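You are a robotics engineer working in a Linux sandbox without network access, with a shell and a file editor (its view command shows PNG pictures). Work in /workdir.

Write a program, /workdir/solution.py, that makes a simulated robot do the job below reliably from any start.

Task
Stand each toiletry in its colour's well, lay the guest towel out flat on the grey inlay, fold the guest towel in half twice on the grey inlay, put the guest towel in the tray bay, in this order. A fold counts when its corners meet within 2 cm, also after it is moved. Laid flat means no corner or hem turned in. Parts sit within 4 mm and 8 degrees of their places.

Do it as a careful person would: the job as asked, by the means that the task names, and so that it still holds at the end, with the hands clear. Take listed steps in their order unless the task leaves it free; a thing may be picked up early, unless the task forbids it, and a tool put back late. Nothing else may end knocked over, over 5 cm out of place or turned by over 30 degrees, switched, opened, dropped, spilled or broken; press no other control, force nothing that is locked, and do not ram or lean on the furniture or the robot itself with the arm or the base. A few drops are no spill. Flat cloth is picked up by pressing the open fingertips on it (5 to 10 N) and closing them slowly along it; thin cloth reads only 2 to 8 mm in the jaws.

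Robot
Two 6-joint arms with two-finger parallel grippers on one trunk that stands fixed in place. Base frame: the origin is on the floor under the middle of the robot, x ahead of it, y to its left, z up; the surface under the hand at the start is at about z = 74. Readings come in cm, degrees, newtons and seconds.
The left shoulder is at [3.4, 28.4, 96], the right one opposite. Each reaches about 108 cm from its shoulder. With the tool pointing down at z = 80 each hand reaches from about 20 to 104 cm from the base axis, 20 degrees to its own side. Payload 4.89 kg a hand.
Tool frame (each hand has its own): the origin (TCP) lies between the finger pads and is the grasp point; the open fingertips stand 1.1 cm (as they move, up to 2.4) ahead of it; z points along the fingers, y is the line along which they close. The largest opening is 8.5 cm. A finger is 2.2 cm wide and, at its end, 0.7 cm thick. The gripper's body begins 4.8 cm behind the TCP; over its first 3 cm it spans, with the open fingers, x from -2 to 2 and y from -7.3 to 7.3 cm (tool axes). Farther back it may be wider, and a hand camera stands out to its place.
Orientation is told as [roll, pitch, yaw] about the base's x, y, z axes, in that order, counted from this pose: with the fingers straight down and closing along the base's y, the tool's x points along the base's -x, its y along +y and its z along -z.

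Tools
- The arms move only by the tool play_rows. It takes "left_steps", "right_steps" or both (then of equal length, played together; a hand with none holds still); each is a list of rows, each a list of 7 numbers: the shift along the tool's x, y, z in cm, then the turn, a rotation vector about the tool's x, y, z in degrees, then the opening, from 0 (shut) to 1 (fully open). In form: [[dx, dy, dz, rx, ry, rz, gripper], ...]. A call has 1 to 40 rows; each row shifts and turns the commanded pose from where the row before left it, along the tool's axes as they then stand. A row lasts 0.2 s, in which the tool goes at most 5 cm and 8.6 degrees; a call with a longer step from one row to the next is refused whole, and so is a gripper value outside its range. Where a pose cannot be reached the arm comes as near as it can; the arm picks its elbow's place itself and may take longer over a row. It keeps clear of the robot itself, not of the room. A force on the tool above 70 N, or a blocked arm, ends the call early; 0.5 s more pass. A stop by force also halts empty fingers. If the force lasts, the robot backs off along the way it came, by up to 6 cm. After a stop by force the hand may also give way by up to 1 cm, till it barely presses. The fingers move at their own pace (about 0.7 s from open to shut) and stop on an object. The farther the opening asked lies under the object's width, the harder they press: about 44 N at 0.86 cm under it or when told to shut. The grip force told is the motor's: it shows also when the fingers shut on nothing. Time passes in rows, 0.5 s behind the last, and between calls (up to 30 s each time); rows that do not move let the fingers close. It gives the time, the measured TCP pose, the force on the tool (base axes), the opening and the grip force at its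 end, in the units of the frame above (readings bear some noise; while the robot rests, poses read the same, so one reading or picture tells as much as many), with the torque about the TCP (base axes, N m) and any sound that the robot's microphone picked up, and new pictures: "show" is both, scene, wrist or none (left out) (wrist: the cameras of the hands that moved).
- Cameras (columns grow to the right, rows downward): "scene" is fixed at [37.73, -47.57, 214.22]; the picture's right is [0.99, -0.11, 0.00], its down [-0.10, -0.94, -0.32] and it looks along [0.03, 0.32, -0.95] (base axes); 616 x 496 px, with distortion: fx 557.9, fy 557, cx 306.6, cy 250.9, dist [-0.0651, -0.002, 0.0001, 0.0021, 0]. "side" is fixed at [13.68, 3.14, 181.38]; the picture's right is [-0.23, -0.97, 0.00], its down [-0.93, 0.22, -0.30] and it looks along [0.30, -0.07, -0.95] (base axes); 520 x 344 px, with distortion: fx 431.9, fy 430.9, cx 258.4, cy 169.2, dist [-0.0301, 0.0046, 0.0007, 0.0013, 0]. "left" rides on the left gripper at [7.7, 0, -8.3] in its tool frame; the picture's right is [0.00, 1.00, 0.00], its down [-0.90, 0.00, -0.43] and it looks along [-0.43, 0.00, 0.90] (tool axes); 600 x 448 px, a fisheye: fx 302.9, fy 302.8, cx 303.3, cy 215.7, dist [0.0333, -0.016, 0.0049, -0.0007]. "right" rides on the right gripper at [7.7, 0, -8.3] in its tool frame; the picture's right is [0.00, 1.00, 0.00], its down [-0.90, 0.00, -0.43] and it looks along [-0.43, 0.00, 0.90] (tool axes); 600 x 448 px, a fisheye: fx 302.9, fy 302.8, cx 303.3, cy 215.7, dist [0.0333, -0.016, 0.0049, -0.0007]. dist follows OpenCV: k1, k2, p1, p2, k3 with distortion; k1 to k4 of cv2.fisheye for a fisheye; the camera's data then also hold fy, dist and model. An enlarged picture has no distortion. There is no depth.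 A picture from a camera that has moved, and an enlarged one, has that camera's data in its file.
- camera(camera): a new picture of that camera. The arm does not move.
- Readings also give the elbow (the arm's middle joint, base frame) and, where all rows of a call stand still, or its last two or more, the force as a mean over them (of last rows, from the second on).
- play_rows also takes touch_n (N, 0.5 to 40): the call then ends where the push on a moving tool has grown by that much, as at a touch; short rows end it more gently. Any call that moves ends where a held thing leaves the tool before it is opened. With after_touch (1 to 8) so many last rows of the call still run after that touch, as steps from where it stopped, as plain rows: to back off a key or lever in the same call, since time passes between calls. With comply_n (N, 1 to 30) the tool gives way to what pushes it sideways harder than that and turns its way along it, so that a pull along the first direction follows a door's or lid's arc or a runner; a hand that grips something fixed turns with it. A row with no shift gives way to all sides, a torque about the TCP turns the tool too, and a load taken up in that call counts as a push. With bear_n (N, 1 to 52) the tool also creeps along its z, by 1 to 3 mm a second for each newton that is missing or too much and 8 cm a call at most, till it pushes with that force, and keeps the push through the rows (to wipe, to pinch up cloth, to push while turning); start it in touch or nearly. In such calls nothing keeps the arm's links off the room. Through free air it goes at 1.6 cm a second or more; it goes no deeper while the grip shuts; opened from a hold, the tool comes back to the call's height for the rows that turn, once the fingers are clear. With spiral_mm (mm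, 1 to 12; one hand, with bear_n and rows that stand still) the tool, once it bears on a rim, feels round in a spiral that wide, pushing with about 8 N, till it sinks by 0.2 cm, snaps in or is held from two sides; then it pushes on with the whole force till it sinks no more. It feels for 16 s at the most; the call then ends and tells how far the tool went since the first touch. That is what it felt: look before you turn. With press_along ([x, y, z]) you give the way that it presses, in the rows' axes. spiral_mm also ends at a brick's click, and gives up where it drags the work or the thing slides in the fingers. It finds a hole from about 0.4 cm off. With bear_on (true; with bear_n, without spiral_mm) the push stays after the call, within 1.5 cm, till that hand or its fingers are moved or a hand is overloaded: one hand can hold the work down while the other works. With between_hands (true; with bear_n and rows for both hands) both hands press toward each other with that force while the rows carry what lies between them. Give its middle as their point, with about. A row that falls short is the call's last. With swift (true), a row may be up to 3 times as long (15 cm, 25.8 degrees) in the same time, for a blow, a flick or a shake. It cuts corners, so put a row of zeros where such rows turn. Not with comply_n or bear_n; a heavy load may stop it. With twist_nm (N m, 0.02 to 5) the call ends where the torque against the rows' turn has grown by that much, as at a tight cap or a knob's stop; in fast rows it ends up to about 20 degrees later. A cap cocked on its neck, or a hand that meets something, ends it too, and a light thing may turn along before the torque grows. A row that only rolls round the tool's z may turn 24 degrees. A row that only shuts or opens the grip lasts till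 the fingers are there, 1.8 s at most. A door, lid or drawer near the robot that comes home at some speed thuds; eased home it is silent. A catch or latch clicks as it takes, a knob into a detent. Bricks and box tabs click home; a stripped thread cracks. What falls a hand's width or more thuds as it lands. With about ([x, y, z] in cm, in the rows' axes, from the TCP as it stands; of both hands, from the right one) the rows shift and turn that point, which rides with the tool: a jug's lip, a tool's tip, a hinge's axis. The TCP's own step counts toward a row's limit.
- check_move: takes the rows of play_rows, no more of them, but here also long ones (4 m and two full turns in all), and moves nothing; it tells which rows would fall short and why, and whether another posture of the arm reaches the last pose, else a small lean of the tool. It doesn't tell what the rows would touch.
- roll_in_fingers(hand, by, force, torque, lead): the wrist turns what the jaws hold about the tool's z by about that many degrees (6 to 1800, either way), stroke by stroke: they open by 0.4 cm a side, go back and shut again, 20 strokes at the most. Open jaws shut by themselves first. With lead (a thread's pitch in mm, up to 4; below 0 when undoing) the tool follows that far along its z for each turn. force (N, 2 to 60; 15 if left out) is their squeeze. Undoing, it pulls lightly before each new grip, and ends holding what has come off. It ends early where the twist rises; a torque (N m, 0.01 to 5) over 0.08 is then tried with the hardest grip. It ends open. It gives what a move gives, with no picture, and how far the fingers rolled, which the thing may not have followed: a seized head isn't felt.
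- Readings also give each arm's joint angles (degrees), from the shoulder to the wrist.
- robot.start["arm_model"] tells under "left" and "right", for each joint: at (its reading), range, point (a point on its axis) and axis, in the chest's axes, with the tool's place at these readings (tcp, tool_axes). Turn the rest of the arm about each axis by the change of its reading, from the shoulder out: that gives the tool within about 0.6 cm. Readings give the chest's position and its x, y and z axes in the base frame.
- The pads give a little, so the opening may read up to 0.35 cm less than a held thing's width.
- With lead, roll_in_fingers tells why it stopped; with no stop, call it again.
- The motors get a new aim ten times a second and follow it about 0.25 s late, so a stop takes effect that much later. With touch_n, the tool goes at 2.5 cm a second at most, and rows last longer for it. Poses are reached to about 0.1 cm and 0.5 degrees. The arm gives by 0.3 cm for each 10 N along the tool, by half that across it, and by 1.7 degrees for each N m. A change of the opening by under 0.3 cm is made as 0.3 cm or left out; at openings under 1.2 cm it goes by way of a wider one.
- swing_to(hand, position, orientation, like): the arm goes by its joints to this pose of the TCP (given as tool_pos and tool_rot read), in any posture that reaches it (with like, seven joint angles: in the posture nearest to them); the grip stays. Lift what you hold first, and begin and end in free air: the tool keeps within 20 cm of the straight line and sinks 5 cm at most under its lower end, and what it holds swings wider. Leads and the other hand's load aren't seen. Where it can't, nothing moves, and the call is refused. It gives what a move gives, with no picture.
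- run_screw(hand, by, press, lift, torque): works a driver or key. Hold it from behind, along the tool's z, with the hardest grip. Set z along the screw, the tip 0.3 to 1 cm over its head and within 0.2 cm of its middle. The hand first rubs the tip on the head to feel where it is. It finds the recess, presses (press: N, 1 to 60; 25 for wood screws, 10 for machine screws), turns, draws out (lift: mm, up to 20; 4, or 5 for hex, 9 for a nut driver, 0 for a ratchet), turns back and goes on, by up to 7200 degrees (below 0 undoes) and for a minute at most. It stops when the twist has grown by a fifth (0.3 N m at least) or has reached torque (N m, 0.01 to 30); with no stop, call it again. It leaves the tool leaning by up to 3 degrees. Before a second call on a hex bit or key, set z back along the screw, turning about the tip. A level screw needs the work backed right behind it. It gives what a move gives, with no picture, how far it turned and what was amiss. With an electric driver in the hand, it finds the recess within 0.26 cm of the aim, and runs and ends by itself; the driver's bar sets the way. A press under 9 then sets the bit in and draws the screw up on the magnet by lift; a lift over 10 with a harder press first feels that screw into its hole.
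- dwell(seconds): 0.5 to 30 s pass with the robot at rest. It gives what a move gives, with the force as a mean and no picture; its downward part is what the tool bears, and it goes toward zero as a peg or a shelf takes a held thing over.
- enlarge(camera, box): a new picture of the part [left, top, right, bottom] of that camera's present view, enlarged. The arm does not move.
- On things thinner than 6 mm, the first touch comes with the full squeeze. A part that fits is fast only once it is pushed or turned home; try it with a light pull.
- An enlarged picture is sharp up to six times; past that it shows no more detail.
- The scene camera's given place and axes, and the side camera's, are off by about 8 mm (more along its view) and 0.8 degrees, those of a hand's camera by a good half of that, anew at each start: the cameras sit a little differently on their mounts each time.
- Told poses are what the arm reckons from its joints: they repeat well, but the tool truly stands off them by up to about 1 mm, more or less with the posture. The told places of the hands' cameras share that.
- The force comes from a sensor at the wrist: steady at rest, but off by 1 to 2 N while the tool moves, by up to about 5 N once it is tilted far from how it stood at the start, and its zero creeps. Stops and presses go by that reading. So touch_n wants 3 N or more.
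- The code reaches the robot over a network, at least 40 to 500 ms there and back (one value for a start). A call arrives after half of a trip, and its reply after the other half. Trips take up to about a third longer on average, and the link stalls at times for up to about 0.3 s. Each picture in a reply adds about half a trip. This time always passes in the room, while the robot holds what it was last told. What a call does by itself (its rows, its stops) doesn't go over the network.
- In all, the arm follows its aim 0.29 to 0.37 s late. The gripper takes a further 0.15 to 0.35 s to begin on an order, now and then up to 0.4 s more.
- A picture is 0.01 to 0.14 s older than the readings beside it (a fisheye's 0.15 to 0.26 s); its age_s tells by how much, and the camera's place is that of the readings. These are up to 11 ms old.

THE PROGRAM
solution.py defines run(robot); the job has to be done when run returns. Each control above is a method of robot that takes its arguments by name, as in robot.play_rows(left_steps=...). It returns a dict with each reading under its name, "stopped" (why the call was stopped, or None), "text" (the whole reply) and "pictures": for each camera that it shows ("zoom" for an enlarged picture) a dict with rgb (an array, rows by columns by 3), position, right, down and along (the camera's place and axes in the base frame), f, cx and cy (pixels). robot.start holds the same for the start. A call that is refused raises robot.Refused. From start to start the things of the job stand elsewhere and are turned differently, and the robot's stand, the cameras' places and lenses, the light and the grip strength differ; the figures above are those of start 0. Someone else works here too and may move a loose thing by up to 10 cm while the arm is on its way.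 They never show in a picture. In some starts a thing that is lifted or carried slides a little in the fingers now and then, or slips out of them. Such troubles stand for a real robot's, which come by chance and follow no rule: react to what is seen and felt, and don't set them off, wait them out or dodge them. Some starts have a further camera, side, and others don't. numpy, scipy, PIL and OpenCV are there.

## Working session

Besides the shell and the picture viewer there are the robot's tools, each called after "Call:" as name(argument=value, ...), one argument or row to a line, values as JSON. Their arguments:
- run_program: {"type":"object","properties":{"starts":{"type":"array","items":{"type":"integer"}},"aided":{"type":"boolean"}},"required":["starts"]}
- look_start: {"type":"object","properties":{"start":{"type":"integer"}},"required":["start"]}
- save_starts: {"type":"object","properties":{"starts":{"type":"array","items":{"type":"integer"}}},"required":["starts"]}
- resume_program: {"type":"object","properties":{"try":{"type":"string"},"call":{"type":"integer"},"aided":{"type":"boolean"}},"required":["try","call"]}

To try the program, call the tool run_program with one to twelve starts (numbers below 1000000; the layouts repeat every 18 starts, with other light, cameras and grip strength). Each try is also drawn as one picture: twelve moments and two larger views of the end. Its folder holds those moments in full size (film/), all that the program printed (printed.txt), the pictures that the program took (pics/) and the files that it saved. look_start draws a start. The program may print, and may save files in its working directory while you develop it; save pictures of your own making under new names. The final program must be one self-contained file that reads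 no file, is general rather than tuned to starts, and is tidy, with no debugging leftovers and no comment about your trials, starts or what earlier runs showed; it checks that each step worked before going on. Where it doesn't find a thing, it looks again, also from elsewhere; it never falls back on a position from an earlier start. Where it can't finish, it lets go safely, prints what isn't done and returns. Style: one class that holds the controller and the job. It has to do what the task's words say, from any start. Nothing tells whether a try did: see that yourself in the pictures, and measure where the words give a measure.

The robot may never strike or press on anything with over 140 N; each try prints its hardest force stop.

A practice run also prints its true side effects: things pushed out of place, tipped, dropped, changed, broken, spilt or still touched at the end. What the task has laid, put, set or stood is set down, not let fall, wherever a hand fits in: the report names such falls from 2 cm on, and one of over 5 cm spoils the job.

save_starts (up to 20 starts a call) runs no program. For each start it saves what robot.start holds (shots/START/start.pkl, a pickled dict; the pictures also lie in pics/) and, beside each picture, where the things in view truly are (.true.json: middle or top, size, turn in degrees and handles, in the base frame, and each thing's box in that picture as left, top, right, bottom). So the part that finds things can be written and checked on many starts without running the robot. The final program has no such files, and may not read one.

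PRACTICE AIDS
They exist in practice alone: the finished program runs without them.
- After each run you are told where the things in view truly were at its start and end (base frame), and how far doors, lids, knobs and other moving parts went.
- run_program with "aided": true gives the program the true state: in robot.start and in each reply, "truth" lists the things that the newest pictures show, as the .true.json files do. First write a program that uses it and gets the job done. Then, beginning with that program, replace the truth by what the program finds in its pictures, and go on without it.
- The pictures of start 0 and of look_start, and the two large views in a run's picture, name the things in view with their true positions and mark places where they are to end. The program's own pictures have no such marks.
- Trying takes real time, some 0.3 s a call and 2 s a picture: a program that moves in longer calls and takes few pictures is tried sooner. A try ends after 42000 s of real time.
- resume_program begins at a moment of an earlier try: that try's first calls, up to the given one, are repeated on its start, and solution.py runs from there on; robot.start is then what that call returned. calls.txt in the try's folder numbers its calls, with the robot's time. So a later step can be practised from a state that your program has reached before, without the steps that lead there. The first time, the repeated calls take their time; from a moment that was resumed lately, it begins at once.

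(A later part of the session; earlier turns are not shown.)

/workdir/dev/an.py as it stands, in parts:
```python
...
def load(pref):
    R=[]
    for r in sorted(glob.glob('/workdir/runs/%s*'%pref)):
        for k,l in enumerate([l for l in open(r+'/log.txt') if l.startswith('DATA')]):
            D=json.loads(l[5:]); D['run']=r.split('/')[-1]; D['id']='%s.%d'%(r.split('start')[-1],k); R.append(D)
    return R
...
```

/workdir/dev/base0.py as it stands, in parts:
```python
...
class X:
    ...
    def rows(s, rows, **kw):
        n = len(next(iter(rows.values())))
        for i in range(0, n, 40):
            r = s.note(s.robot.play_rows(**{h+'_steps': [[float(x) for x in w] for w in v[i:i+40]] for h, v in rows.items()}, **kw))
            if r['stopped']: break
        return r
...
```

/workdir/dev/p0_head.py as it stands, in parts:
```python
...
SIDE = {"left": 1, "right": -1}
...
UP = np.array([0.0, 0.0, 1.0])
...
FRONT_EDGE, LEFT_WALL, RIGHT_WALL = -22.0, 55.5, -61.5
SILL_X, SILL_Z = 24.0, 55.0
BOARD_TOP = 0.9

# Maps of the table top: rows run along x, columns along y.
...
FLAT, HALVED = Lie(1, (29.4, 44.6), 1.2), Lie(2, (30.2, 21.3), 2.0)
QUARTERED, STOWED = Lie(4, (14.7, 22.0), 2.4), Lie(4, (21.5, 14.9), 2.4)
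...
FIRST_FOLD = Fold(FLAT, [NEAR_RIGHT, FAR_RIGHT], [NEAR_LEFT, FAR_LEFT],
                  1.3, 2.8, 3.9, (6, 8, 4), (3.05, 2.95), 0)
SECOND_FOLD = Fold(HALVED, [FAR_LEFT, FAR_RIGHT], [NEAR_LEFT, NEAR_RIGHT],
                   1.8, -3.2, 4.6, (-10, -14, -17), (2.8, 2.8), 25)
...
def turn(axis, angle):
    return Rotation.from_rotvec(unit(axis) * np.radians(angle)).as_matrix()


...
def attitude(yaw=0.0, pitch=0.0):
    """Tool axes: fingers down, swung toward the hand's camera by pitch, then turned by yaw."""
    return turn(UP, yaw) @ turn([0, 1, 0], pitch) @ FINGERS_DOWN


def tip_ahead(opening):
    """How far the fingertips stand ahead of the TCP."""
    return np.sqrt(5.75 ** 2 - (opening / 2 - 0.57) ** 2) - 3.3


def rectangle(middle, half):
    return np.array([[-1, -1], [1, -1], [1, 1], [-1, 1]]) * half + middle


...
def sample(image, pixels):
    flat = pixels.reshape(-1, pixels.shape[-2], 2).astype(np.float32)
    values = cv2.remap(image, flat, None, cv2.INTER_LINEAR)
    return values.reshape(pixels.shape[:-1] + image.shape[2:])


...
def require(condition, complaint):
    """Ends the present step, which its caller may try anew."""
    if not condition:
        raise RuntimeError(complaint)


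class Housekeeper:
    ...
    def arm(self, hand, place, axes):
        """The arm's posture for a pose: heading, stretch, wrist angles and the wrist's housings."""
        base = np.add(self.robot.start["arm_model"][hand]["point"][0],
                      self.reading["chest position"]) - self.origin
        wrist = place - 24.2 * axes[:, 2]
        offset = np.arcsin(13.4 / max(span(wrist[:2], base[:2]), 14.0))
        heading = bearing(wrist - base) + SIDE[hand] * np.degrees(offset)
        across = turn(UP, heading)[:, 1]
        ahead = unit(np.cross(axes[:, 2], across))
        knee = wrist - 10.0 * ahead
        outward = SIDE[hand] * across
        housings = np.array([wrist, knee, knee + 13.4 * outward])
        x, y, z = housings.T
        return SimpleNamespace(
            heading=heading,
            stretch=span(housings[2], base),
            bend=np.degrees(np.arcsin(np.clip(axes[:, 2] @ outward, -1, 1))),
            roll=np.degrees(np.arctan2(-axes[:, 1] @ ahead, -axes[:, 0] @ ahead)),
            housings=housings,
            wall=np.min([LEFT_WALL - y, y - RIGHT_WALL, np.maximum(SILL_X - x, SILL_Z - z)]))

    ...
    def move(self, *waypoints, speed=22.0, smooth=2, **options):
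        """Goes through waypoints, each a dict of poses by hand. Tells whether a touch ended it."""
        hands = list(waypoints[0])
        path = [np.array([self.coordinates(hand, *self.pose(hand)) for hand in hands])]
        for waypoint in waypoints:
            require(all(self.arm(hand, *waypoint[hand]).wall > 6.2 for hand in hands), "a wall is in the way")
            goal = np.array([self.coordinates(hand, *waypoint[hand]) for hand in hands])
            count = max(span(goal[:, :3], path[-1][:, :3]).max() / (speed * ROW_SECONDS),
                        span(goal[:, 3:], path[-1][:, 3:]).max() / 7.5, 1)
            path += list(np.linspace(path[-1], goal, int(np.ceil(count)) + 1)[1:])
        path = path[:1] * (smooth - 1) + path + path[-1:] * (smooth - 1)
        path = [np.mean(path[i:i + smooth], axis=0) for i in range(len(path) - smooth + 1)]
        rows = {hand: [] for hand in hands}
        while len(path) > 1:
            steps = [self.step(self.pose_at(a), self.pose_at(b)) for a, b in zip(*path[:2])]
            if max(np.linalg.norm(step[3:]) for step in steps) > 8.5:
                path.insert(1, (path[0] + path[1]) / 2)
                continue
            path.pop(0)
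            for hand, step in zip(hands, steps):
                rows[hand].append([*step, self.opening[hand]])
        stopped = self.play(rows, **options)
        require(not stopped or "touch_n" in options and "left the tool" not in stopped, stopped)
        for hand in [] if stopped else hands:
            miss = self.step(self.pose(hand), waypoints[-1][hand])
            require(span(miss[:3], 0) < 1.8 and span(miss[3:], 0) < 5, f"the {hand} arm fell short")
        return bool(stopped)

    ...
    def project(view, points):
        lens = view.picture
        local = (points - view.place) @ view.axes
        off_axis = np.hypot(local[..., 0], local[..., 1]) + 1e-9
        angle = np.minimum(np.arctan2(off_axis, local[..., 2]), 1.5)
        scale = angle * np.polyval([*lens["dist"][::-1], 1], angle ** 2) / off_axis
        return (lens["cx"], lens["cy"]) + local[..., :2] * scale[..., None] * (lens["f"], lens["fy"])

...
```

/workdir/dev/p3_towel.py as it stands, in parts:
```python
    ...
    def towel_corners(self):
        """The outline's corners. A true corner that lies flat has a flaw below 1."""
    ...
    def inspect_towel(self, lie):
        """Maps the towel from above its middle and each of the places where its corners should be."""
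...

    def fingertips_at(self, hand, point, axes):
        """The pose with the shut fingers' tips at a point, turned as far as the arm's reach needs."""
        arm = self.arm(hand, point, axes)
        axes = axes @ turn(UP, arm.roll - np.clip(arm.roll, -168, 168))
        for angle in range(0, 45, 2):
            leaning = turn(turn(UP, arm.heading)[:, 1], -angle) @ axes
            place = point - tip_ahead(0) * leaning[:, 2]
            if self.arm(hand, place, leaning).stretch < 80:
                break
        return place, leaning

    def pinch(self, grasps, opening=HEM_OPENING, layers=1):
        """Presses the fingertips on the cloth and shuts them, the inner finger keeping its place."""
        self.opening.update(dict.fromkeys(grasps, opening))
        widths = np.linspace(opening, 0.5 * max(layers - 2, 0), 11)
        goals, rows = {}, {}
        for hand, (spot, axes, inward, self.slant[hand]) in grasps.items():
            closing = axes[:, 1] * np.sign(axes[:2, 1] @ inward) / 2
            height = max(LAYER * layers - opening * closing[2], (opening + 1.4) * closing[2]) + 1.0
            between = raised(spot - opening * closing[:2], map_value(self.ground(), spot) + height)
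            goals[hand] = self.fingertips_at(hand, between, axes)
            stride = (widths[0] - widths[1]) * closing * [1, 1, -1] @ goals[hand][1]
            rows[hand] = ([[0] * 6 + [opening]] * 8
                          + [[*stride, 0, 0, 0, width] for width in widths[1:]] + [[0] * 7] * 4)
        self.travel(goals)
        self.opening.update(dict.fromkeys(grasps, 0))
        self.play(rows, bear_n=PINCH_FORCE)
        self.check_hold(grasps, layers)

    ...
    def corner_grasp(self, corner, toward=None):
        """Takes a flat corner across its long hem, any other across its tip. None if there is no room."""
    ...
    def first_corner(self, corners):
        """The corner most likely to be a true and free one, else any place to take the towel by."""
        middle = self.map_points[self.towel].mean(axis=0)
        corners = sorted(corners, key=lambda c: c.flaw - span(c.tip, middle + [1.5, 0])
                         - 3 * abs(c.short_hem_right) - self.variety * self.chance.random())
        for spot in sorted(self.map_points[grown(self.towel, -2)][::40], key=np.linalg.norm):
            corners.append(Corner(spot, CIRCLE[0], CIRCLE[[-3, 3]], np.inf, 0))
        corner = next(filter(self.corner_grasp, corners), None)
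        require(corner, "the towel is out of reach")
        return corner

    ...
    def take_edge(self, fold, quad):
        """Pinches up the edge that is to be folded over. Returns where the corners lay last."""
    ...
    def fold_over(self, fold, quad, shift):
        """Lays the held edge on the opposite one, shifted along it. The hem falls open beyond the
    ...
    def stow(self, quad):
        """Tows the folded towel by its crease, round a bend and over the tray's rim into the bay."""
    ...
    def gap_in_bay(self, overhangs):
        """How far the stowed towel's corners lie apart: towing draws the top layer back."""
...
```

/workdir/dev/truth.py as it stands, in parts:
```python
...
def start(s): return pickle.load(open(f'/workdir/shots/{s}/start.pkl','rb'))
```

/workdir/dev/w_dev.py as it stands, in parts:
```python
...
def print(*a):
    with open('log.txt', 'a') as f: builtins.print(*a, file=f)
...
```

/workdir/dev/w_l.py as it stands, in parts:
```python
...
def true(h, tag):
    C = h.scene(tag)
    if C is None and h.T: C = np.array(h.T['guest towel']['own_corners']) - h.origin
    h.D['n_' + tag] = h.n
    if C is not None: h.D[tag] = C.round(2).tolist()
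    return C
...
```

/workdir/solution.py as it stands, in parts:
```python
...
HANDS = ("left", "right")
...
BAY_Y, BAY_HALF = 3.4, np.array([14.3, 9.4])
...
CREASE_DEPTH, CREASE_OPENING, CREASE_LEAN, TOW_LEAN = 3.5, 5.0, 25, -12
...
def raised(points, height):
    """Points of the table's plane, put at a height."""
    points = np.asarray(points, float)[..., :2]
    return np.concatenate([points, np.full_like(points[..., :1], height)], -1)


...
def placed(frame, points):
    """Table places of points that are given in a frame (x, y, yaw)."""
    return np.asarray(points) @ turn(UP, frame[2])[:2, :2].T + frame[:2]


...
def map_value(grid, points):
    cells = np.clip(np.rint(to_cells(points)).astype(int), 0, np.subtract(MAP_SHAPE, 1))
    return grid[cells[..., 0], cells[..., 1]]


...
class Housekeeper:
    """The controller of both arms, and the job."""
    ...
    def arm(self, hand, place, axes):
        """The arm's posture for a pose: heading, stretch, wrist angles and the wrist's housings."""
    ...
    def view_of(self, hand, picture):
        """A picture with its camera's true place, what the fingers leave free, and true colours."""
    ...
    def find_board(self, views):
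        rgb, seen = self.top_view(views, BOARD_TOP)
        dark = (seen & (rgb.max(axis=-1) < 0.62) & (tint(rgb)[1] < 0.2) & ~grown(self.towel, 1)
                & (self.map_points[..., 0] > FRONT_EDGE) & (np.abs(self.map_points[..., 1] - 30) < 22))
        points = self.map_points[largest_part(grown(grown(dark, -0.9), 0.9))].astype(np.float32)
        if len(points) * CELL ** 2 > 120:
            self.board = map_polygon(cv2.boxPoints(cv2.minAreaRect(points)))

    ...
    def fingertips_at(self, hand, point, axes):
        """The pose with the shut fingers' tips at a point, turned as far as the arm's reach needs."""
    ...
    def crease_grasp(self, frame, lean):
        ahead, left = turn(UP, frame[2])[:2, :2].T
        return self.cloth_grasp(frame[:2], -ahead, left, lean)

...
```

```bash
cd /workdir && cat > dev/t_wall.py <<'E'
import sys,pickle,glob; sys.path.insert(0,'/workdir')
from solution import *
np.set_printoptions(precision=1,suppress=True,linewidth=200)
st=pickle.load(open('shots/6/start.pkl','rb'))
h=Housekeeper(SimpleNamespace(start=st))
for o in ((56,-6),(56,-1),(61,-6),(61,-1),(61,4),(56,4)):
  h.origin=np.array([*o,74.])
  for tray in ((-1,-40.5,0),(-.5,-41.1,-1)):
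    h.tray=np.array(tray)
    def stage(place, heading, height, lean):
        grasp = h.crease_grasp(np.array([*place, heading]), lean)
        return h.fingertips_at("right", raised(place, height), grasp.axes)
    P=[stage(placed(h.tray, [0, BAY_Y + y]), h.tray[2] - 90, height, lean) for y, height, lean in ((18, 6, TOW_LEAN), (11, 6, TOW_LEAN), (5, 4.5, TOW_LEAN),(-2, 3.2, TOW_LEAN), (-4.6, 2.6, 5),(-4.6,2.6,0),(-4.6,2.6,-5))]
    print(o,tray,np.array([h.arm('right',*p).wall for p in P]), h.arm('right',*P[4]).housings.ravel())
E
python dev/t_wall.py; python - <<'E'
import json,glob
for s in range(18):
    for f in sorted(glob.glob('/workdir/shots/%d/**/*.true.json'%s,recursive=True)):
        T=json.load(open(f)); T=T if isinstance(T,list) else T.get('things',T)
        r={t['name']:t for t in T}
        if 'grey inlay' in r and 'bath tray' in r: print(s,[ (n,r[n].get('centre',r[n].get('top'))) for n in ('grey inlay','bath tray')]); break
E
cat runs/050_start150/pics/$(ls runs/050_start150/pics | grep json | sed -n 30p); ls runs/050_start150/pics | tail -3; tail -3 runs/050_start150/calls.txt; cat dev/t_re.py | head -40
```

```text
(56, -6) (-1, -40.5, 0) [25.  25.  22.4 17.1  9.5 11.2 12.9] [ -1.  -44.   29.1 -10.1 -39.8  29.5 -15.7 -52.   29.5]
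(56, -6) (-0.5, -41.1, -1) [24.  24.2 21.9 16.6  9.1 10.7 12.4] [ -0.6 -44.6  29.1  -9.6 -40.3  29.5 -15.3 -52.4  29.5]
(56, -1) (-1, -40.5, 0) [25.  25.  21.3 15.9  8.2  9.8 11.5] [ -1.  -44.   29.1 -10.4 -40.7  29.4 -14.9 -53.3  29.4]
(56, -1) (-0.5, -41.1, -1) [24.  24.2 20.8 15.4  7.7  9.4 11.1] [ -0.6 -44.6  29.1 -10.  -41.2  29.4 -14.5 -53.8  29.4]
(61, -6) (-1, -40.5, 0) [25.  25.  22.3 16.9  9.  10.7 12.4] [ -1.  -44.   29.1 -10.2 -40.2  29.5 -15.4 -52.5  29.5]
(61, -6) (-0.5, -41.1, -1) [24.  24.2 21.8 16.4  8.5 10.2 12. ] [ -0.6 -44.6  29.1  -9.8 -40.7  29.4 -15.  -53.   29.4]
(61, -1) (-1, -40.5, 0) [25.  25.  21.3 15.7  7.7  9.5 11.2] [ -1.  -44.   29.1 -10.5 -41.   29.4 -14.6 -53.8  29.4]
(61, -1) (-0.5, -41.1, -1) [24.  24.2 20.9 15.2  7.2  9.  10.7] [ -0.6 -44.6  29.1 -10.1 -41.5  29.4 -14.2 -54.3  29.4]
(61, 4) (-1, -40.5, 0) [25.  25.  20.5 14.7  6.5  8.3 10.1] [ -1.  -44.   29.1 -10.8 -41.9  29.3 -13.6 -55.   29.3]
(61, 4) (-0.5, -41.1, -1) [24.  24.2 20.  14.2  6.   7.8  9.6] [ -0.6 -44.6  29.1 -10.3 -42.4  29.3 -13.3 -55.5  29.3]
(56, 4) (-1, -40.5, 0) [25.  25.  20.4 14.7  6.8  8.5 10.3] [ -1.  -44.   29.1 -10.7 -41.7  29.3 -13.9 -54.7  29.3]
(56, 4) (-0.5, -41.1, -1) [24.  24.2 19.9 14.3  6.3  8.   9.8] [ -0.6 -44.6  29.1 -10.3 -42.2  29.3 -13.5 -55.2  29.3]
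0 [('grey inlay', [56.0, -1.0, 74.0]), ('bath tray', [55.0, -41.5, 75.1])]
1 [('grey inlay', [56.0, -1.0, 74.0]), ('bath tray', [55.0, -41.5, 75.1])]
2 [('grey inlay', [56.0, -1.0, 74.0]), ('bath tray', [55.0, -41.5, 75.1])]
3 [('grey inlay', [61.0, 4.0, 74.0]), ('bath tray', [60.0, -36.5, 75.1])]
4 [('grey inlay', [56.0, -1.0, 74.0]), ('bath tray', [55.0, -41.5, 75.1])]
5 [('grey inlay', [56.0, -6.0, 74.0]), ('bath tray', [55.0, -46.5, 75.1])]
6 [('grey inlay', [61.0, 4.0, 74.0]), ('bath tray', [60.0, -36.5, 75.1])]
7 [('grey inlay', [56.0, -1.0, 74.0]), ('bath tray', [55.0, -41.5, 75.1])]
8 [('grey inlay', [56.0, -1.0, 74.0]), ('bath tray', [55.0, -41.5, 75.1])]
9 [('grey inlay', [56.0, -1.0, 74.0]), ('bath tray', [55.0, -41.5, 75.1])]
10 [('grey inlay', [56.0, -1.0, 74.0]), ('bath tray', [55.0, -41.5, 75.1])]
11 [('grey inlay', [56.0, -6.0, 74.0]), ('bath tray', [55.0, -46.5, 75.1])]
12 [('grey inlay', [61.0, -6.0, 74.0]), ('bath tray', [60.0, -46.5, 75.1])]
13 [('grey inlay', [56.0, -6.0, 74.0]), ('bath tray', [55.0, -46.5, 75.1])]
14 [('grey inlay', [56.0, -1.0, 74.0]), ('bath tray', [55.0, -41.5, 75.1])]
15 [('grey inlay', [61.0, -6.0, 74.0]), ('bath tray', [60.0, -46.5, 75.1])]
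16 [('grey inlay', [56.0, -1.0, 74.0]), ('bath tray', [55.0, -41.5, 75.1])]
17 [('grey inlay', [56.0, -1.0, 74.0]), ('bath tray', [55.0, -41.5, 75.1])]
{"position": [70.27, 31.74, 108.14], "right": [1.0, 0.0004, -0.0029], "down": [0.0008, -0.9916, 0.1291], "along": [-0.0028, -0.1291, -0.9916], "f": 302.9, "cx": 303.3, "cy": 215.7, "fy": 302.8, "dist": [0.0333, -0.016, 0.0049, -0.0007], "model": "fisheye", "age_s": 0.208}997_left.png
998_right.json
998_right.png
2187 5418.7 s camera
2188 5424.2 s play_rows
2189 5428.9 s play_rows
import glob,re,sys,json,collections
import numpy as np
rows=[]
for r in sorted(glob.glob('/workdir/runs/0[34]*_*')):
    try: L=open(r+'/log.txt').read().splitlines()
    except: continue
    area=None;cur='';prev=None;prevkind='';w=None
    for l in L:
        if l.startswith('SEEN area'): area=int(l.split()[2])
        if 'trail_out' in l and 'unfold' in l: cur='u'
        elif 'lay_out>pinch ' in l and 'unfold' not in l and cur=='': cur='r'; a0=area
        elif 'lay_out>drag_over_edge' in l and 'unfold' not in l: w=re.findall(r' w([\d.]+)/',l)
        elif l.startswith('SQUARED') and cur:
            if cur=='r': rows.append((a0,area,l.split()[1],prevkind,r.split('/')[-1],w))
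            prevkind=cur; cur=''
        elif l.startswith('DATA'): prevkind='-'
for x in sorted(rows,key=lambda x:x[0]): print(*x)
```

```bash
cd /workdir
python - <<'E'
p='/workdir/dev/p3_towel.py'; s=open(p).read()
old=s[s.index('    def fingertips_at('):s.index('    def pinch(')]
new='''    def fingertips_at(self, hand, point, axes):
        """The pose with the shut fingers' tips at a point, turned as far as reach and walls need."""
        arm = self.arm(hand, point, axes)
        axes = axes @ turn(UP, arm.roll - np.clip(arm.roll, -168, 168))
        remedies = ((-turn(UP, arm.heading)[:, 1], lambda arm: arm.stretch < 80),
                    ([np.sign(point[1]), 0, 0], lambda arm: arm.side_room > WALL_ROOM + 0.5))
        for pivot, enough in remedies:
            leanings = [turn(pivot, angle) @ axes for angle in range(0, 45, 2)]
            poses = [(point - tip_ahead(0) * leaning[:, 2], leaning) for leaning in leanings]
            place, axes = next((pose for pose in poses if enough(self.arm(hand, *pose))), poses[-1])
        return place, axes

'''
open(p,'w').write(s.replace(old,new))
p='/workdir/dev/p0_head.py'; s=open(p).read()
def rep(a,b):
    global s
    assert s.count(a)==1,a; s=s.replace(a,b)
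rep("SILL_X, SILL_Z = 24.0, 55.0\n","SILL_X, SILL_Z = 24.0, 55.0\nWALL_ROOM = 6.2\n")
rep("        x, y, z = housings.T\n","        x, y, z = housings.T\n        side_room = np.min([LEFT_WALL - y, y - RIGHT_WALL])\n")
rep("            wall=np.min([LEFT_WALL - y, y - RIGHT_WALL, np.maximum(SILL_X - x, SILL_Z - z)]))","            side_room=side_room,\n            wall=min(side_room, *np.maximum(SILL_X - x, SILL_Z - z)))")
rep("""            require(all(self.arm(hand, *waypoint[hand]).wall > 6.2 for hand in hands), "a wall is in the way")""",
"""            require(all(self.arm(hand, *waypoint[hand]).wall > WALL_ROOM for hand in hands),
                    "a wall is in the way")""")
open(p,'w').write(s)
E
cat dev/p[0-9]_*.py > solution.py
cat > dev/t_sweep.py <<'E'
import sys,pickle,traceback,collections,importlib.util
spec=importlib.util.spec_from_file_location('S',sys.argv[1]); S=importlib.util.module_from_spec(spec); spec.loader.exec_module(S); globals().update({k:v for k,v in vars(S).items() if not k.startswith('__')})
S.print=lambda *a:None
st=pickle.load(open('/workdir/shots/6/start.pkl','rb'))
low=collections.defaultdict(lambda:(99,)); far=collections.defaultdict(lambda:(0,)); bad=collections.Counter()
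class F(Housekeeper):
    def pose(s,h): return s.P[h]
    def width(s,h): return .8
    def play(s,rows,**o):
        for h,R in rows.items():
            p,a=s.P[h]
            for r in R: p=p+a@r[:3]; a=a@Rotation.from_rotvec(np.radians(r[3:6])).as_matrix()
            s.P[h]=(p,a)
    def look(s,h): return None
    def find_tray(s,v): return True
    def see_towel(s,*a): raise StopIteration
    def move(s,*W,**o):
        name='>'.join([f.name for f in traceback.extract_stack()[:-1] if hasattr(Housekeeper,f.name) and f.name!='attempt'][-3:])
        for w in W:
            for h,p in w.items():
                a=s.arm(h,np.array(p[0],float),p[1]); low[name]=min(low[name],(round(a.wall,1),h,s.tag)); far[name]=max(far[name],(round(a.stretch,1),h))
        if any(s.arm(h,np.array(p[0],float),p[1]).wall<=6.2 for w in W for h,p in w.items()): bad[name]+=1
        for h,p in W[-1].items(): s.P[h]=(np.array(p[0],float),p[1])
h=F(SimpleNamespace(start=st,Refused=KeyError)); g=np.random.default_rng(1); N=0
for o in ((56,-6),(56,-1),(61,-6),(61,4)):
  h.origin=np.array([*o,74.])
  for k in range(40):
    N+=1; h.P={k:(np.array([0,25.*v,25]),attitude()) for k,v in SIDE.items()}
    h.tray=np.array([-1,-40.5,0])+(g.uniform([-7,-7,-17],[7,2,17]) if k%2 else g.uniform(-1,1,3))
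    fr=g.uniform([-4,-2.7,-4],[4,2.7,4]); h.tag=str((o,h.tray.round(1).tolist(),fr.round(1).tolist()))
    flat=placed(fr,rectangle([0,0],np.array(FLAT.size)/2)); half=placed(fr,rectangle([0,11.6],np.array(HALVED.size)/2)); q=placed(fr,rectangle([-7.5,11.3],np.array(QUARTERED.size)/2))
    h.take_edge(FIRST_FOLD,flat); h.fold_over(FIRST_FOLD,flat,-1.05)
    for lie in (FLAT,HALVED,QUARTERED):
        try: h.inspect_towel(lie)
        except StopIteration: pass
    h.take_edge(SECOND_FOLD,half); h.fold_over(SECOND_FOLD,half,.2); h.stow(q)
    try: h.gap_in_bay(0)
    except StopIteration: pass
print(N,dict(bad))
for k in low: print(k,*low[k],'| stretch',*far[k])
E
python dev/t_sweep.py dev/old/solution_047.py > /tmp/a.txt & python dev/t_sweep.py solution.py > /tmp/b.txt; wait; cat /tmp/a.txt; echo; cat /tmp/b.txt
```

```text
160 {'stow': 37, 'stow>release': 37, 'gap_in_bay>look_from>travel': 37}
take_edge>pinch>travel 15.5 left ((56, -6), [-0.0, -41.0, -0.5], [-3.4, -1.3, 2.1]) | stretch 80.0 right
fold_over 11.0 right ((56, -1), [-0.3, -41.4, -0.8], [3.7, 1.4, -1.3]) | stretch 80.0 right
fold_over>release 13.9 left ((56, -6), [5.4, -40.3, 5.8], [2.8, 2.4, -3.8]) | stretch 80.0 right
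inspect_towel>look_from>travel 13.8 left ((56, -1), [-0.1, -40.3, -0.8], [-3.1, -0.2, -3.3]) | stretch 80.0 right
look_at_tray>look_from>travel 9.9 right ((61, 4), [5.8, -42.8, 14.3], [2.3, -2.1, -2.3]) | stretch 54.6 right
take_crease>stand_aside>travel 8.8 left ((56, -6), [-0.0, -41.0, -0.5], [-3.4, -1.3, 2.1]) | stretch 50.1 left
take_crease>pinch>travel 9.9 right ((61, 4), [5.8, -42.8, 14.3], [2.3, -2.1, -2.3]) | stretch 80.2 right
stow 1.3 right ((61, 4), [3.0, -47.0, -9.3], [2.6, 0.6, 0.1]) | stretch 74.9 right
stow>release 1.3 right ((61, 4), [3.0, -47.0, -9.3], [2.6, 0.6, 0.1]) | stretch 52.6 right
gap_in_bay>look_from>travel 1.3 right ((61, 4), [3.0, -47.0, -9.3], [2.6, 0.6, 0.1]) | stretch 70.8 right

160 {}
take_edge>pinch>travel 15.5 left ((56, -6), [-0.0, -41.0, -0.5], [-3.4, -1.3, 2.1]) | stretch 80.0 right
fold_over 11.0 right ((56, -1), [-0.3, -41.4, -0.8], [3.7, 1.4, -1.3]) | stretch 80.0 right
fold_over>release 13.9 left ((56, -6), [5.4, -40.3, 5.8], [2.8, 2.4, -3.8]) | stretch 80.0 right
inspect_towel>look_from>travel 13.8 left ((56, -1), [-0.1, -40.3, -0.8], [-3.1, -0.2, -3.3]) | stretch 80.0 right
look_at_tray>look_from>travel 9.9 right ((61, 4), [5.8, -42.8, 14.3], [2.3, -2.1, -2.3]) | stretch 54.6 right
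take_crease>stand_aside>travel 8.8 left ((56, -6), [-0.0, -41.0, -0.5], [-3.4, -1.3, 2.1]) | stretch 50.1 left
take_crease>pinch>travel 9.9 right ((61, 4), [5.8, -42.8, 14.3], [2.3, -2.1, -2.3]) | stretch 80.2 right
stow 6.7 right ((56, -1), [-4.0, -46.6, 8.2], [1.2, 0.6, -3.7]) | stretch 74.9 right
stow>release 6.7 right ((56, -1), [-4.0, -46.6, 8.2], [1.2, 0.6, -3.7]) | stretch 52.6 right
gap_in_bay>look_from>travel 6.7 right ((56, -1), [-4.0, -46.6, 8.2], [1.2, 0.6, -3.7]) | stretch 70.8 right
```

```bash
cd /workdir && cat > dev/t_050.py <<'E'
import numpy as np
C={142:[[65.8,-31.2,74.9],[65.6,-31.2,75.5],[65.8,-30.8,76.1],[65.6,-32.4,77.5]],
143:[[64.7,-30.5,76.7],[65.0,-29.5,76.2],[65.3,-30.1,75.6],[65.3,-30.8,75.0]],
144:[[65.7,-31.6,74.9],[65.5,-31.0,75.5],[65.0,-31.5,76.1],[66.2,-31.7,76.4]],
145:[[66.2,-31.8,75.4],[65.8,-32.1,74.9],[65.4,-32.4,77.1],[65.4,-31.7,76.3]],
146:[[66.3,-30.9,75.5],[66.4,-31.0,74.9],[65.6,-32.1,76.8],[66.2,-30.5,76.0]],
147:[[70.5,-26.0,76.2],[70.4,-27.2,76.7],[70.3,-26.1,75.1],[70.0,-26.0,75.6]],
148:[[65.0,-30.7,76.0],[65.0,-31.8,76.7],[65.2,-31.0,74.9],[64.8,-31.0,75.5]],
149:[[65.5,-36.8,76.7],[65.9,-35.7,76.0],[66.4,-35.9,75.4],[65.4,-36.0,74.9]],
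151:[[66.1,-31.6,74.9],[65.9,-31.6,75.5],[66.3,-31.4,76.0],[66.2,-32.6,76.7]],
152:[[66.4,-31.3,74.9],[65.7,-31.3,75.5],[66.2,-31.2,76.2],[66.2,-32.2,76.6]],
153:[[65.6,-30.5,76.3],[65.1,-32.0,76.9],[65.5,-31.0,75.2],[65.1,-31.0,75.7]]}
for s,c in C.items():
    c=np.array(c); d=c[:,None]-c
    print(s,'corner gap: level %.2f, 3D %.2f'%(np.linalg.norm(d[...,:2],axis=-1).max(),np.linalg.norm(d,axis=-1).max()))
E
python dev/t_050.py
cat > dev/t_when.py <<'E'
import sys,json,glob,cv2,numpy as np,re
def series(run,hand,ref_index,box,out):
    fs=sorted(glob.glob(run+'/pics/*_%s.json'%hand),key=lambda f:int(re.findall(r'(\d+)_'+hand,f)[0]))
    J=[json.load(open(f)) for f in fs]; ref=J[ref_index]
    same=[f for f,j in zip(fs,J) if np.linalg.norm(np.subtract(j['position'],ref['position']))<.5 and np.dot(j['right'],ref['right'])>.999]
    T=[]
    for f in same[:24]:
        im=cv2.resize(cv2.imread(f[:-4]+'png')[box[1]:box[3],box[0]:box[2]],None,fx=.6,fy=.6,interpolation=cv2.INTER_AREA)
        cv2.putText(im,f.split('/')[-1][:-5],(3,14),0,.5,(0,0,255),1); T.append(im)
    while len(T)%4: T.append(T[0]*0)
    cv2.imwrite(out,np.vstack([np.hstack(T[i:i+4]) for i in range(0,len(T),4)])); print(len(same),ref['position'])
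series('/workdir/runs/050_start151','left',5,(0,0,600,330),'/workdir/view/a.jpg')
series('/workdir/runs/050_start150','right',5,(0,0,600,330),'/workdir/view/b.jpg')
E
python dev/t_when.py
```

```text
142 corner gap: level 1.61, 3D 2.87
143 corner gap: level 1.33, 3D 1.83
144 corner gap: level 1.22, 3D 1.58
145 corner gap: level 1.00, 3D 2.26
146 corner gap: level 1.71, 3D 2.34
147 corner gap: level 1.26, 3D 1.94
148 corner gap: level 1.10, 3D 1.98
149 corner gap: level 1.27, 3D 1.97
151 corner gap: level 1.20, 3D 2.06
152 corner gap: level 1.03, 3D 1.93
153 corner gap: level 1.58, 3D 2.01
11 [45.0, 18.16, 109.8]
8 [49.72, -19.95, 109.93]
```

View /workdir/view/a.jpg

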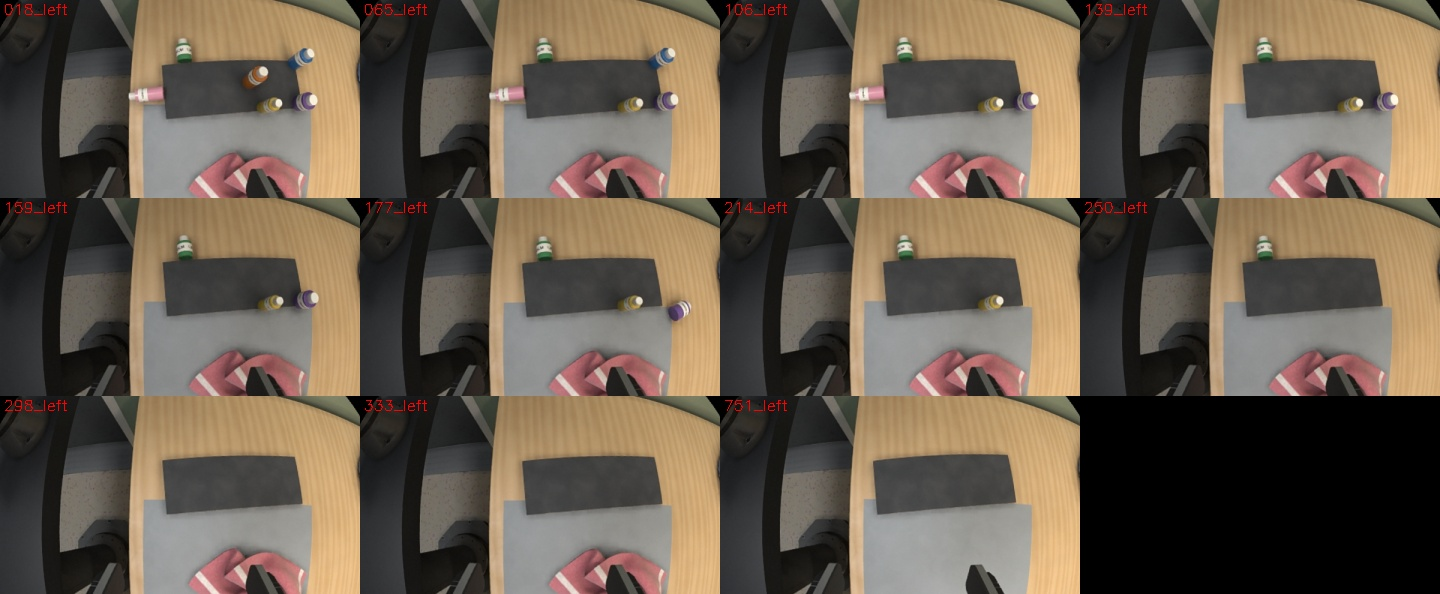

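View /workdir/view/b.jpg

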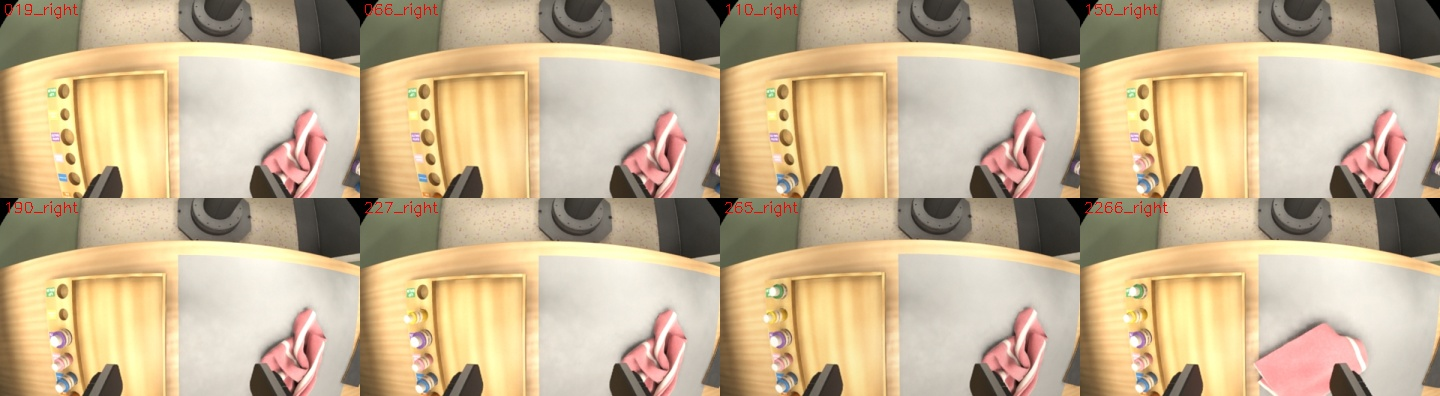

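```bash
cd /workdir && cat > dev/t_when2.py <<'E'
import sys,json,glob,cv2,numpy as np,re
sys.path.insert(0,'/workdir'); from solution import *
run,ox,oy,a,b=sys.argv[1],*map(float,sys.argv[2:6])
fs=sorted(glob.glob(run+'/pics/*_left.json'),key=lambda f:int(re.findall(r'(\d+)_left',f)[0]))
P=np.mgrid[26:-26:-.25,46:-14:-.25].transpose(1,2,0); T=[]
for f in fs:
    n=int(re.findall(r'(\d+)_left',f)[0]); j=json.load(open(f))
    if not a<=n<=b: continue
    v=SimpleNamespace(picture=j,place=np.array(j['position'])-[ox,oy,74],axes=np.column_stack([j[k] for k in ('right','down','along')]))
    im=sample(cv2.imread(f[:-4]+'png'),Housekeeper.project(v,raised(P,.9))).copy()
    cv2.line(im,(0,160),(240,160),(0,255,0),1); cv2.putText(im,str(n),(3,14),0,.5,(0,0,255),1); T.append(im)
print(len(T))
while len(T)%6: T.append(T[0]*0)
cv2.imwrite('/workdir/view/a.jpg',np.vstack([np.hstack(T[i:i+6]) for i in range(0,len(T),6)]))
E
python dev/t_when2.py runs/050_start151 56 -1 335 640
```

```text
28
```

View /workdir/view/a.jpg

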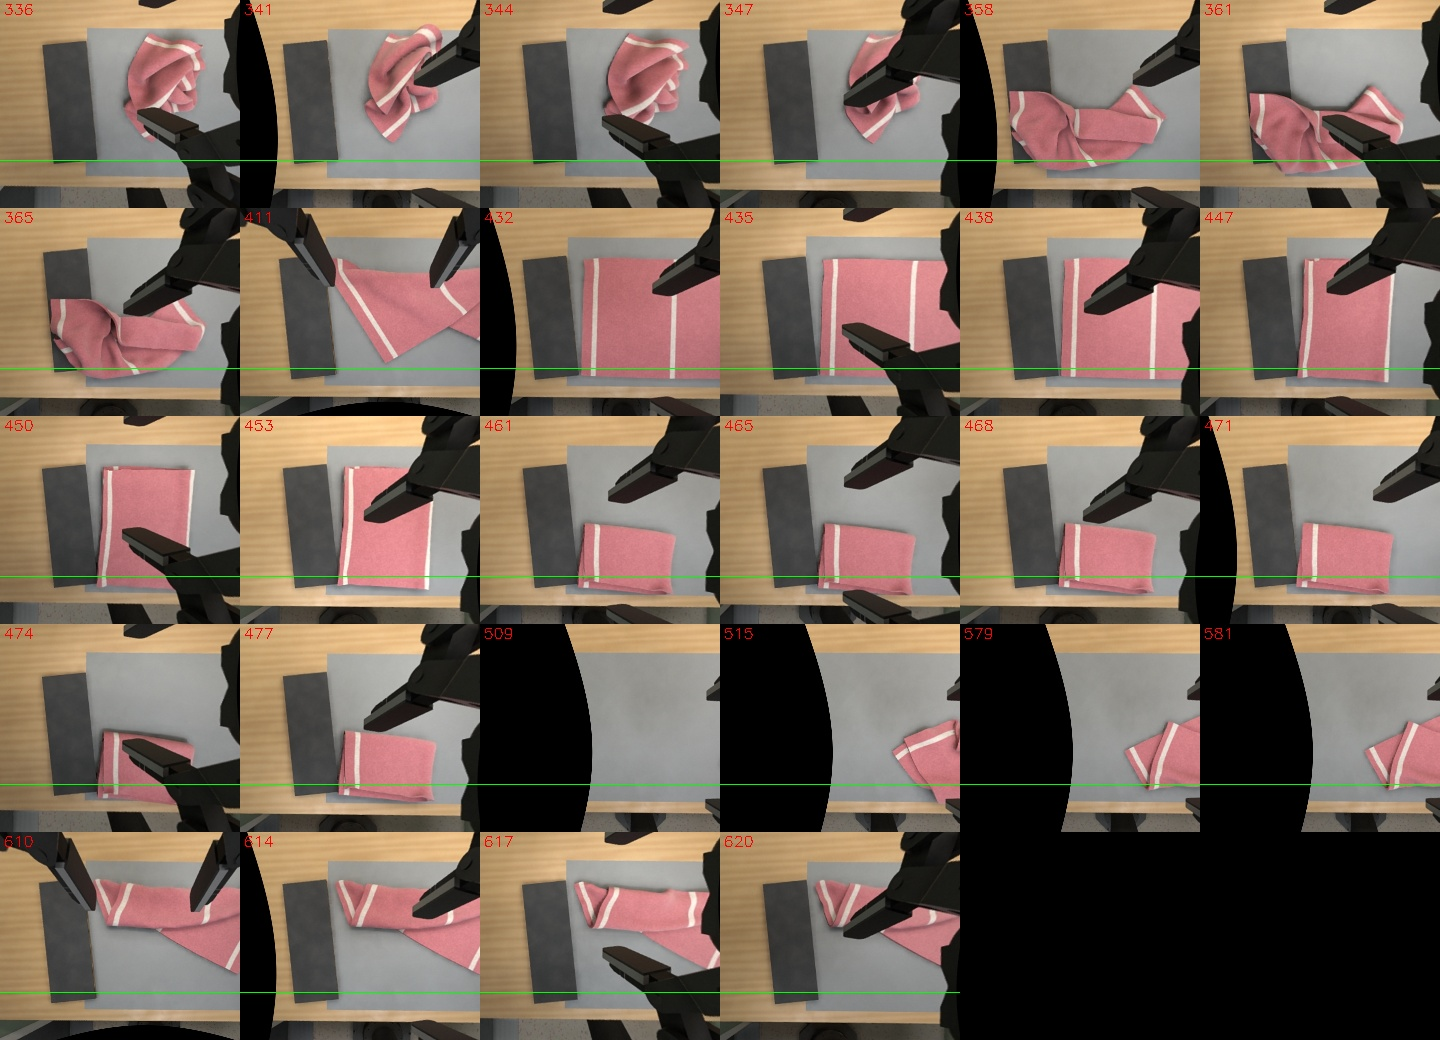

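```bash
cd /workdir && python - <<'E'
p='/workdir/dev/p3_towel.py'; s=open(p).read()
def rep(a,b):
    global s
    assert s.count(a)==1,a; s=s.replace(a,b)
rep('''        """The corner most likely to be a true and free one, else any place to take the towel by."""
''','''        """The corner most likely to be a true and free one, rather not on the loose board, else any
        place to take the towel by."""
''')
rep('''                         - 3 * abs(c.short_hem_right) - self.variety * self.chance.random())
''','''                         - 3 * abs(c.short_hem_right) + 12 * map_value(self.board, c.tip)
                         - self.variety * self.chance.random())
''')
open(p,'w').write(s)
E
cat dev/p[0-9]_*.py > solution.py
cat > dev/t_fc.py <<'E'
import sys,json,glob,re,pickle,importlib.util
for path in ('dev/old/solution_047.py','solution.py'):
    spec=importlib.util.spec_from_file_location('S',path); S=importlib.util.module_from_spec(spec); spec.loader.exec_module(S); globals().update({k:v for k,v in vars(S).items() if not k.startswith('__')})
    st=pickle.load(open('shots/7/start.pkl','rb'))
    class F(Housekeeper):
        def pose(s,h): return s.P
        def width(s,h): return 8.5
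    h=F(SimpleNamespace(start=st)); h.origin=np.array([56,-1,74.]); h.tray=np.array([-1,-40.5,0])
    M=np.array([[0,1,0],[-.9,0,-.43],[-.43,0,.9]]).T
    def V(a,b):
        out=[]
        for f in sorted(glob.glob('runs/050_start151/pics/*.json')):
            n,hand=re.findall(r'(\d+)_(\w+)\.json',f)[0]
            if a<=int(n)<=b:
                j=json.load(open(f)); j['rgb']=cv2.imread(f[:-4]+'png')[...,::-1].copy()
                A=np.column_stack([j[k] for k in ('right','down','along')])@M.T; h.P=(j['position']-h.origin-A@[7.7,0,-8.3],A); out.append(h.view_of(hand,j))
        return out
    v=V(333,339); h.see_towel(v,2); h.find_board(v); h.see_towel(V(358,367)); h.variety=2
    c=h.first_corner(h.towel_corners()); g=h.corner_grasp(c)
    print(path,'corner',c.tip.round(1),'grasp',g.spot.round(1),'closing',g.inward.round(2),'on board',map_value(h.board,g.spot))
    R=np.random.default_rng(0); out=[]
    for _ in range(400):
        hand=HANDS[R.integers(2)]; out.append((hand,*h.fingertips_at(hand,R.uniform([-27,-38,1],[30,33,35]),attitude(R.uniform(-180,180),R.uniform(-15,15)))))
    if path=='solution.py':
        d=[np.abs(a[2]-b[2]).max()>1e-9 for a,b in zip(old,out)]
        print('poses changed',sum(d),'their old wall clearance at most',max([h.arm(*a).wall for a,x in zip(old,d) if x],default=0),'new at least',min(h.arm(*b).side_room for b in out))
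    old=out
E
python dev/t_fc.py; diff dev/old/solution_047.py solution.py; cp solution.py dev/old/solution_051.py; mkdir -p dev/old/c10; cp dev/p[0-9]_*.py dev/old/c10/
```

```text
dev/old/solution_047.py corner [ 2.8 34. ] grasp [ 0.  30.8] closing [-1.   -0.07] on board True
solution.py corner [-2.5 -4.9] grasp [-3.1 -1.6] closing [-0.17  0.99] on board False
poses changed 0 their old wall clearance at most 0 new at least 7.749519364513063
30a31
> WALL_ROOM = 6.2
249a251
>         side_room = np.min([LEFT_WALL - y, y - RIGHT_WALL])
256c258,259
<             wall=np.min([LEFT_WALL - y, y - RIGHT_WALL, np.maximum(SILL_X - x, SILL_Z - z)]))
---
>             side_room=side_room,
>             wall=min(side_room, *np.maximum(SILL_X - x, SILL_Z - z)))
286c289,290
<             require(all(self.arm(hand, *waypoint[hand]).wall > 6.2 for hand in hands), "a wall is in the way")
---
>             require(all(self.arm(hand, *waypoint[hand]).wall > WALL_ROOM for hand in hands),
>                     "a wall is in the way")
1212c1216
<         """The pose with the shut fingers' tips at a point, turned as far as the arm's reach needs."""
---
>         """The pose with the shut fingers' tips at a point, turned as far as reach and walls need."""
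1215,1220c1219,1225
<         for angle in range(0, 45, 2):
<             leaning = turn(turn(UP, arm.heading)[:, 1], -angle) @ axes
<             place = point - tip_ahead(0) * leaning[:, 2]
<             if self.arm(hand, place, leaning).stretch < 80:
<                 break
<         return place, leaning
---
>         remedies = ((-turn(UP, arm.heading)[:, 1], lambda arm: arm.stretch < 80),
>                     ([np.sign(point[1]), 0, 0], lambda arm: arm.side_room > WALL_ROOM + 0.5))
>         for pivot, enough in remedies:
>             leanings = [turn(pivot, angle) @ axes for angle in range(0, 45, 2)]
>             poses = [(point - tip_ahead(0) * leaning[:, 2], leaning) for leaning in leanings]
>             place, axes = next((pose for pose in poses if enough(self.arm(hand, *pose))), poses[-1])
>         return place, axes
1345c1350,1351
<         """The corner most likely to be a true and free one, else any place to take the towel by."""
---
>         """The corner most likely to be a true and free one, rather not on the loose board, else any
>         place to take the towel by."""
1348c1354,1355
<                          - 3 * abs(c.short_hem_right) - self.variety * self.chance.random())
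---
>                          - 3 * abs(c.short_hem_right) + 12 * map_value(self.board, c.tip)
>                          - self.variety * self.chance.random())
```

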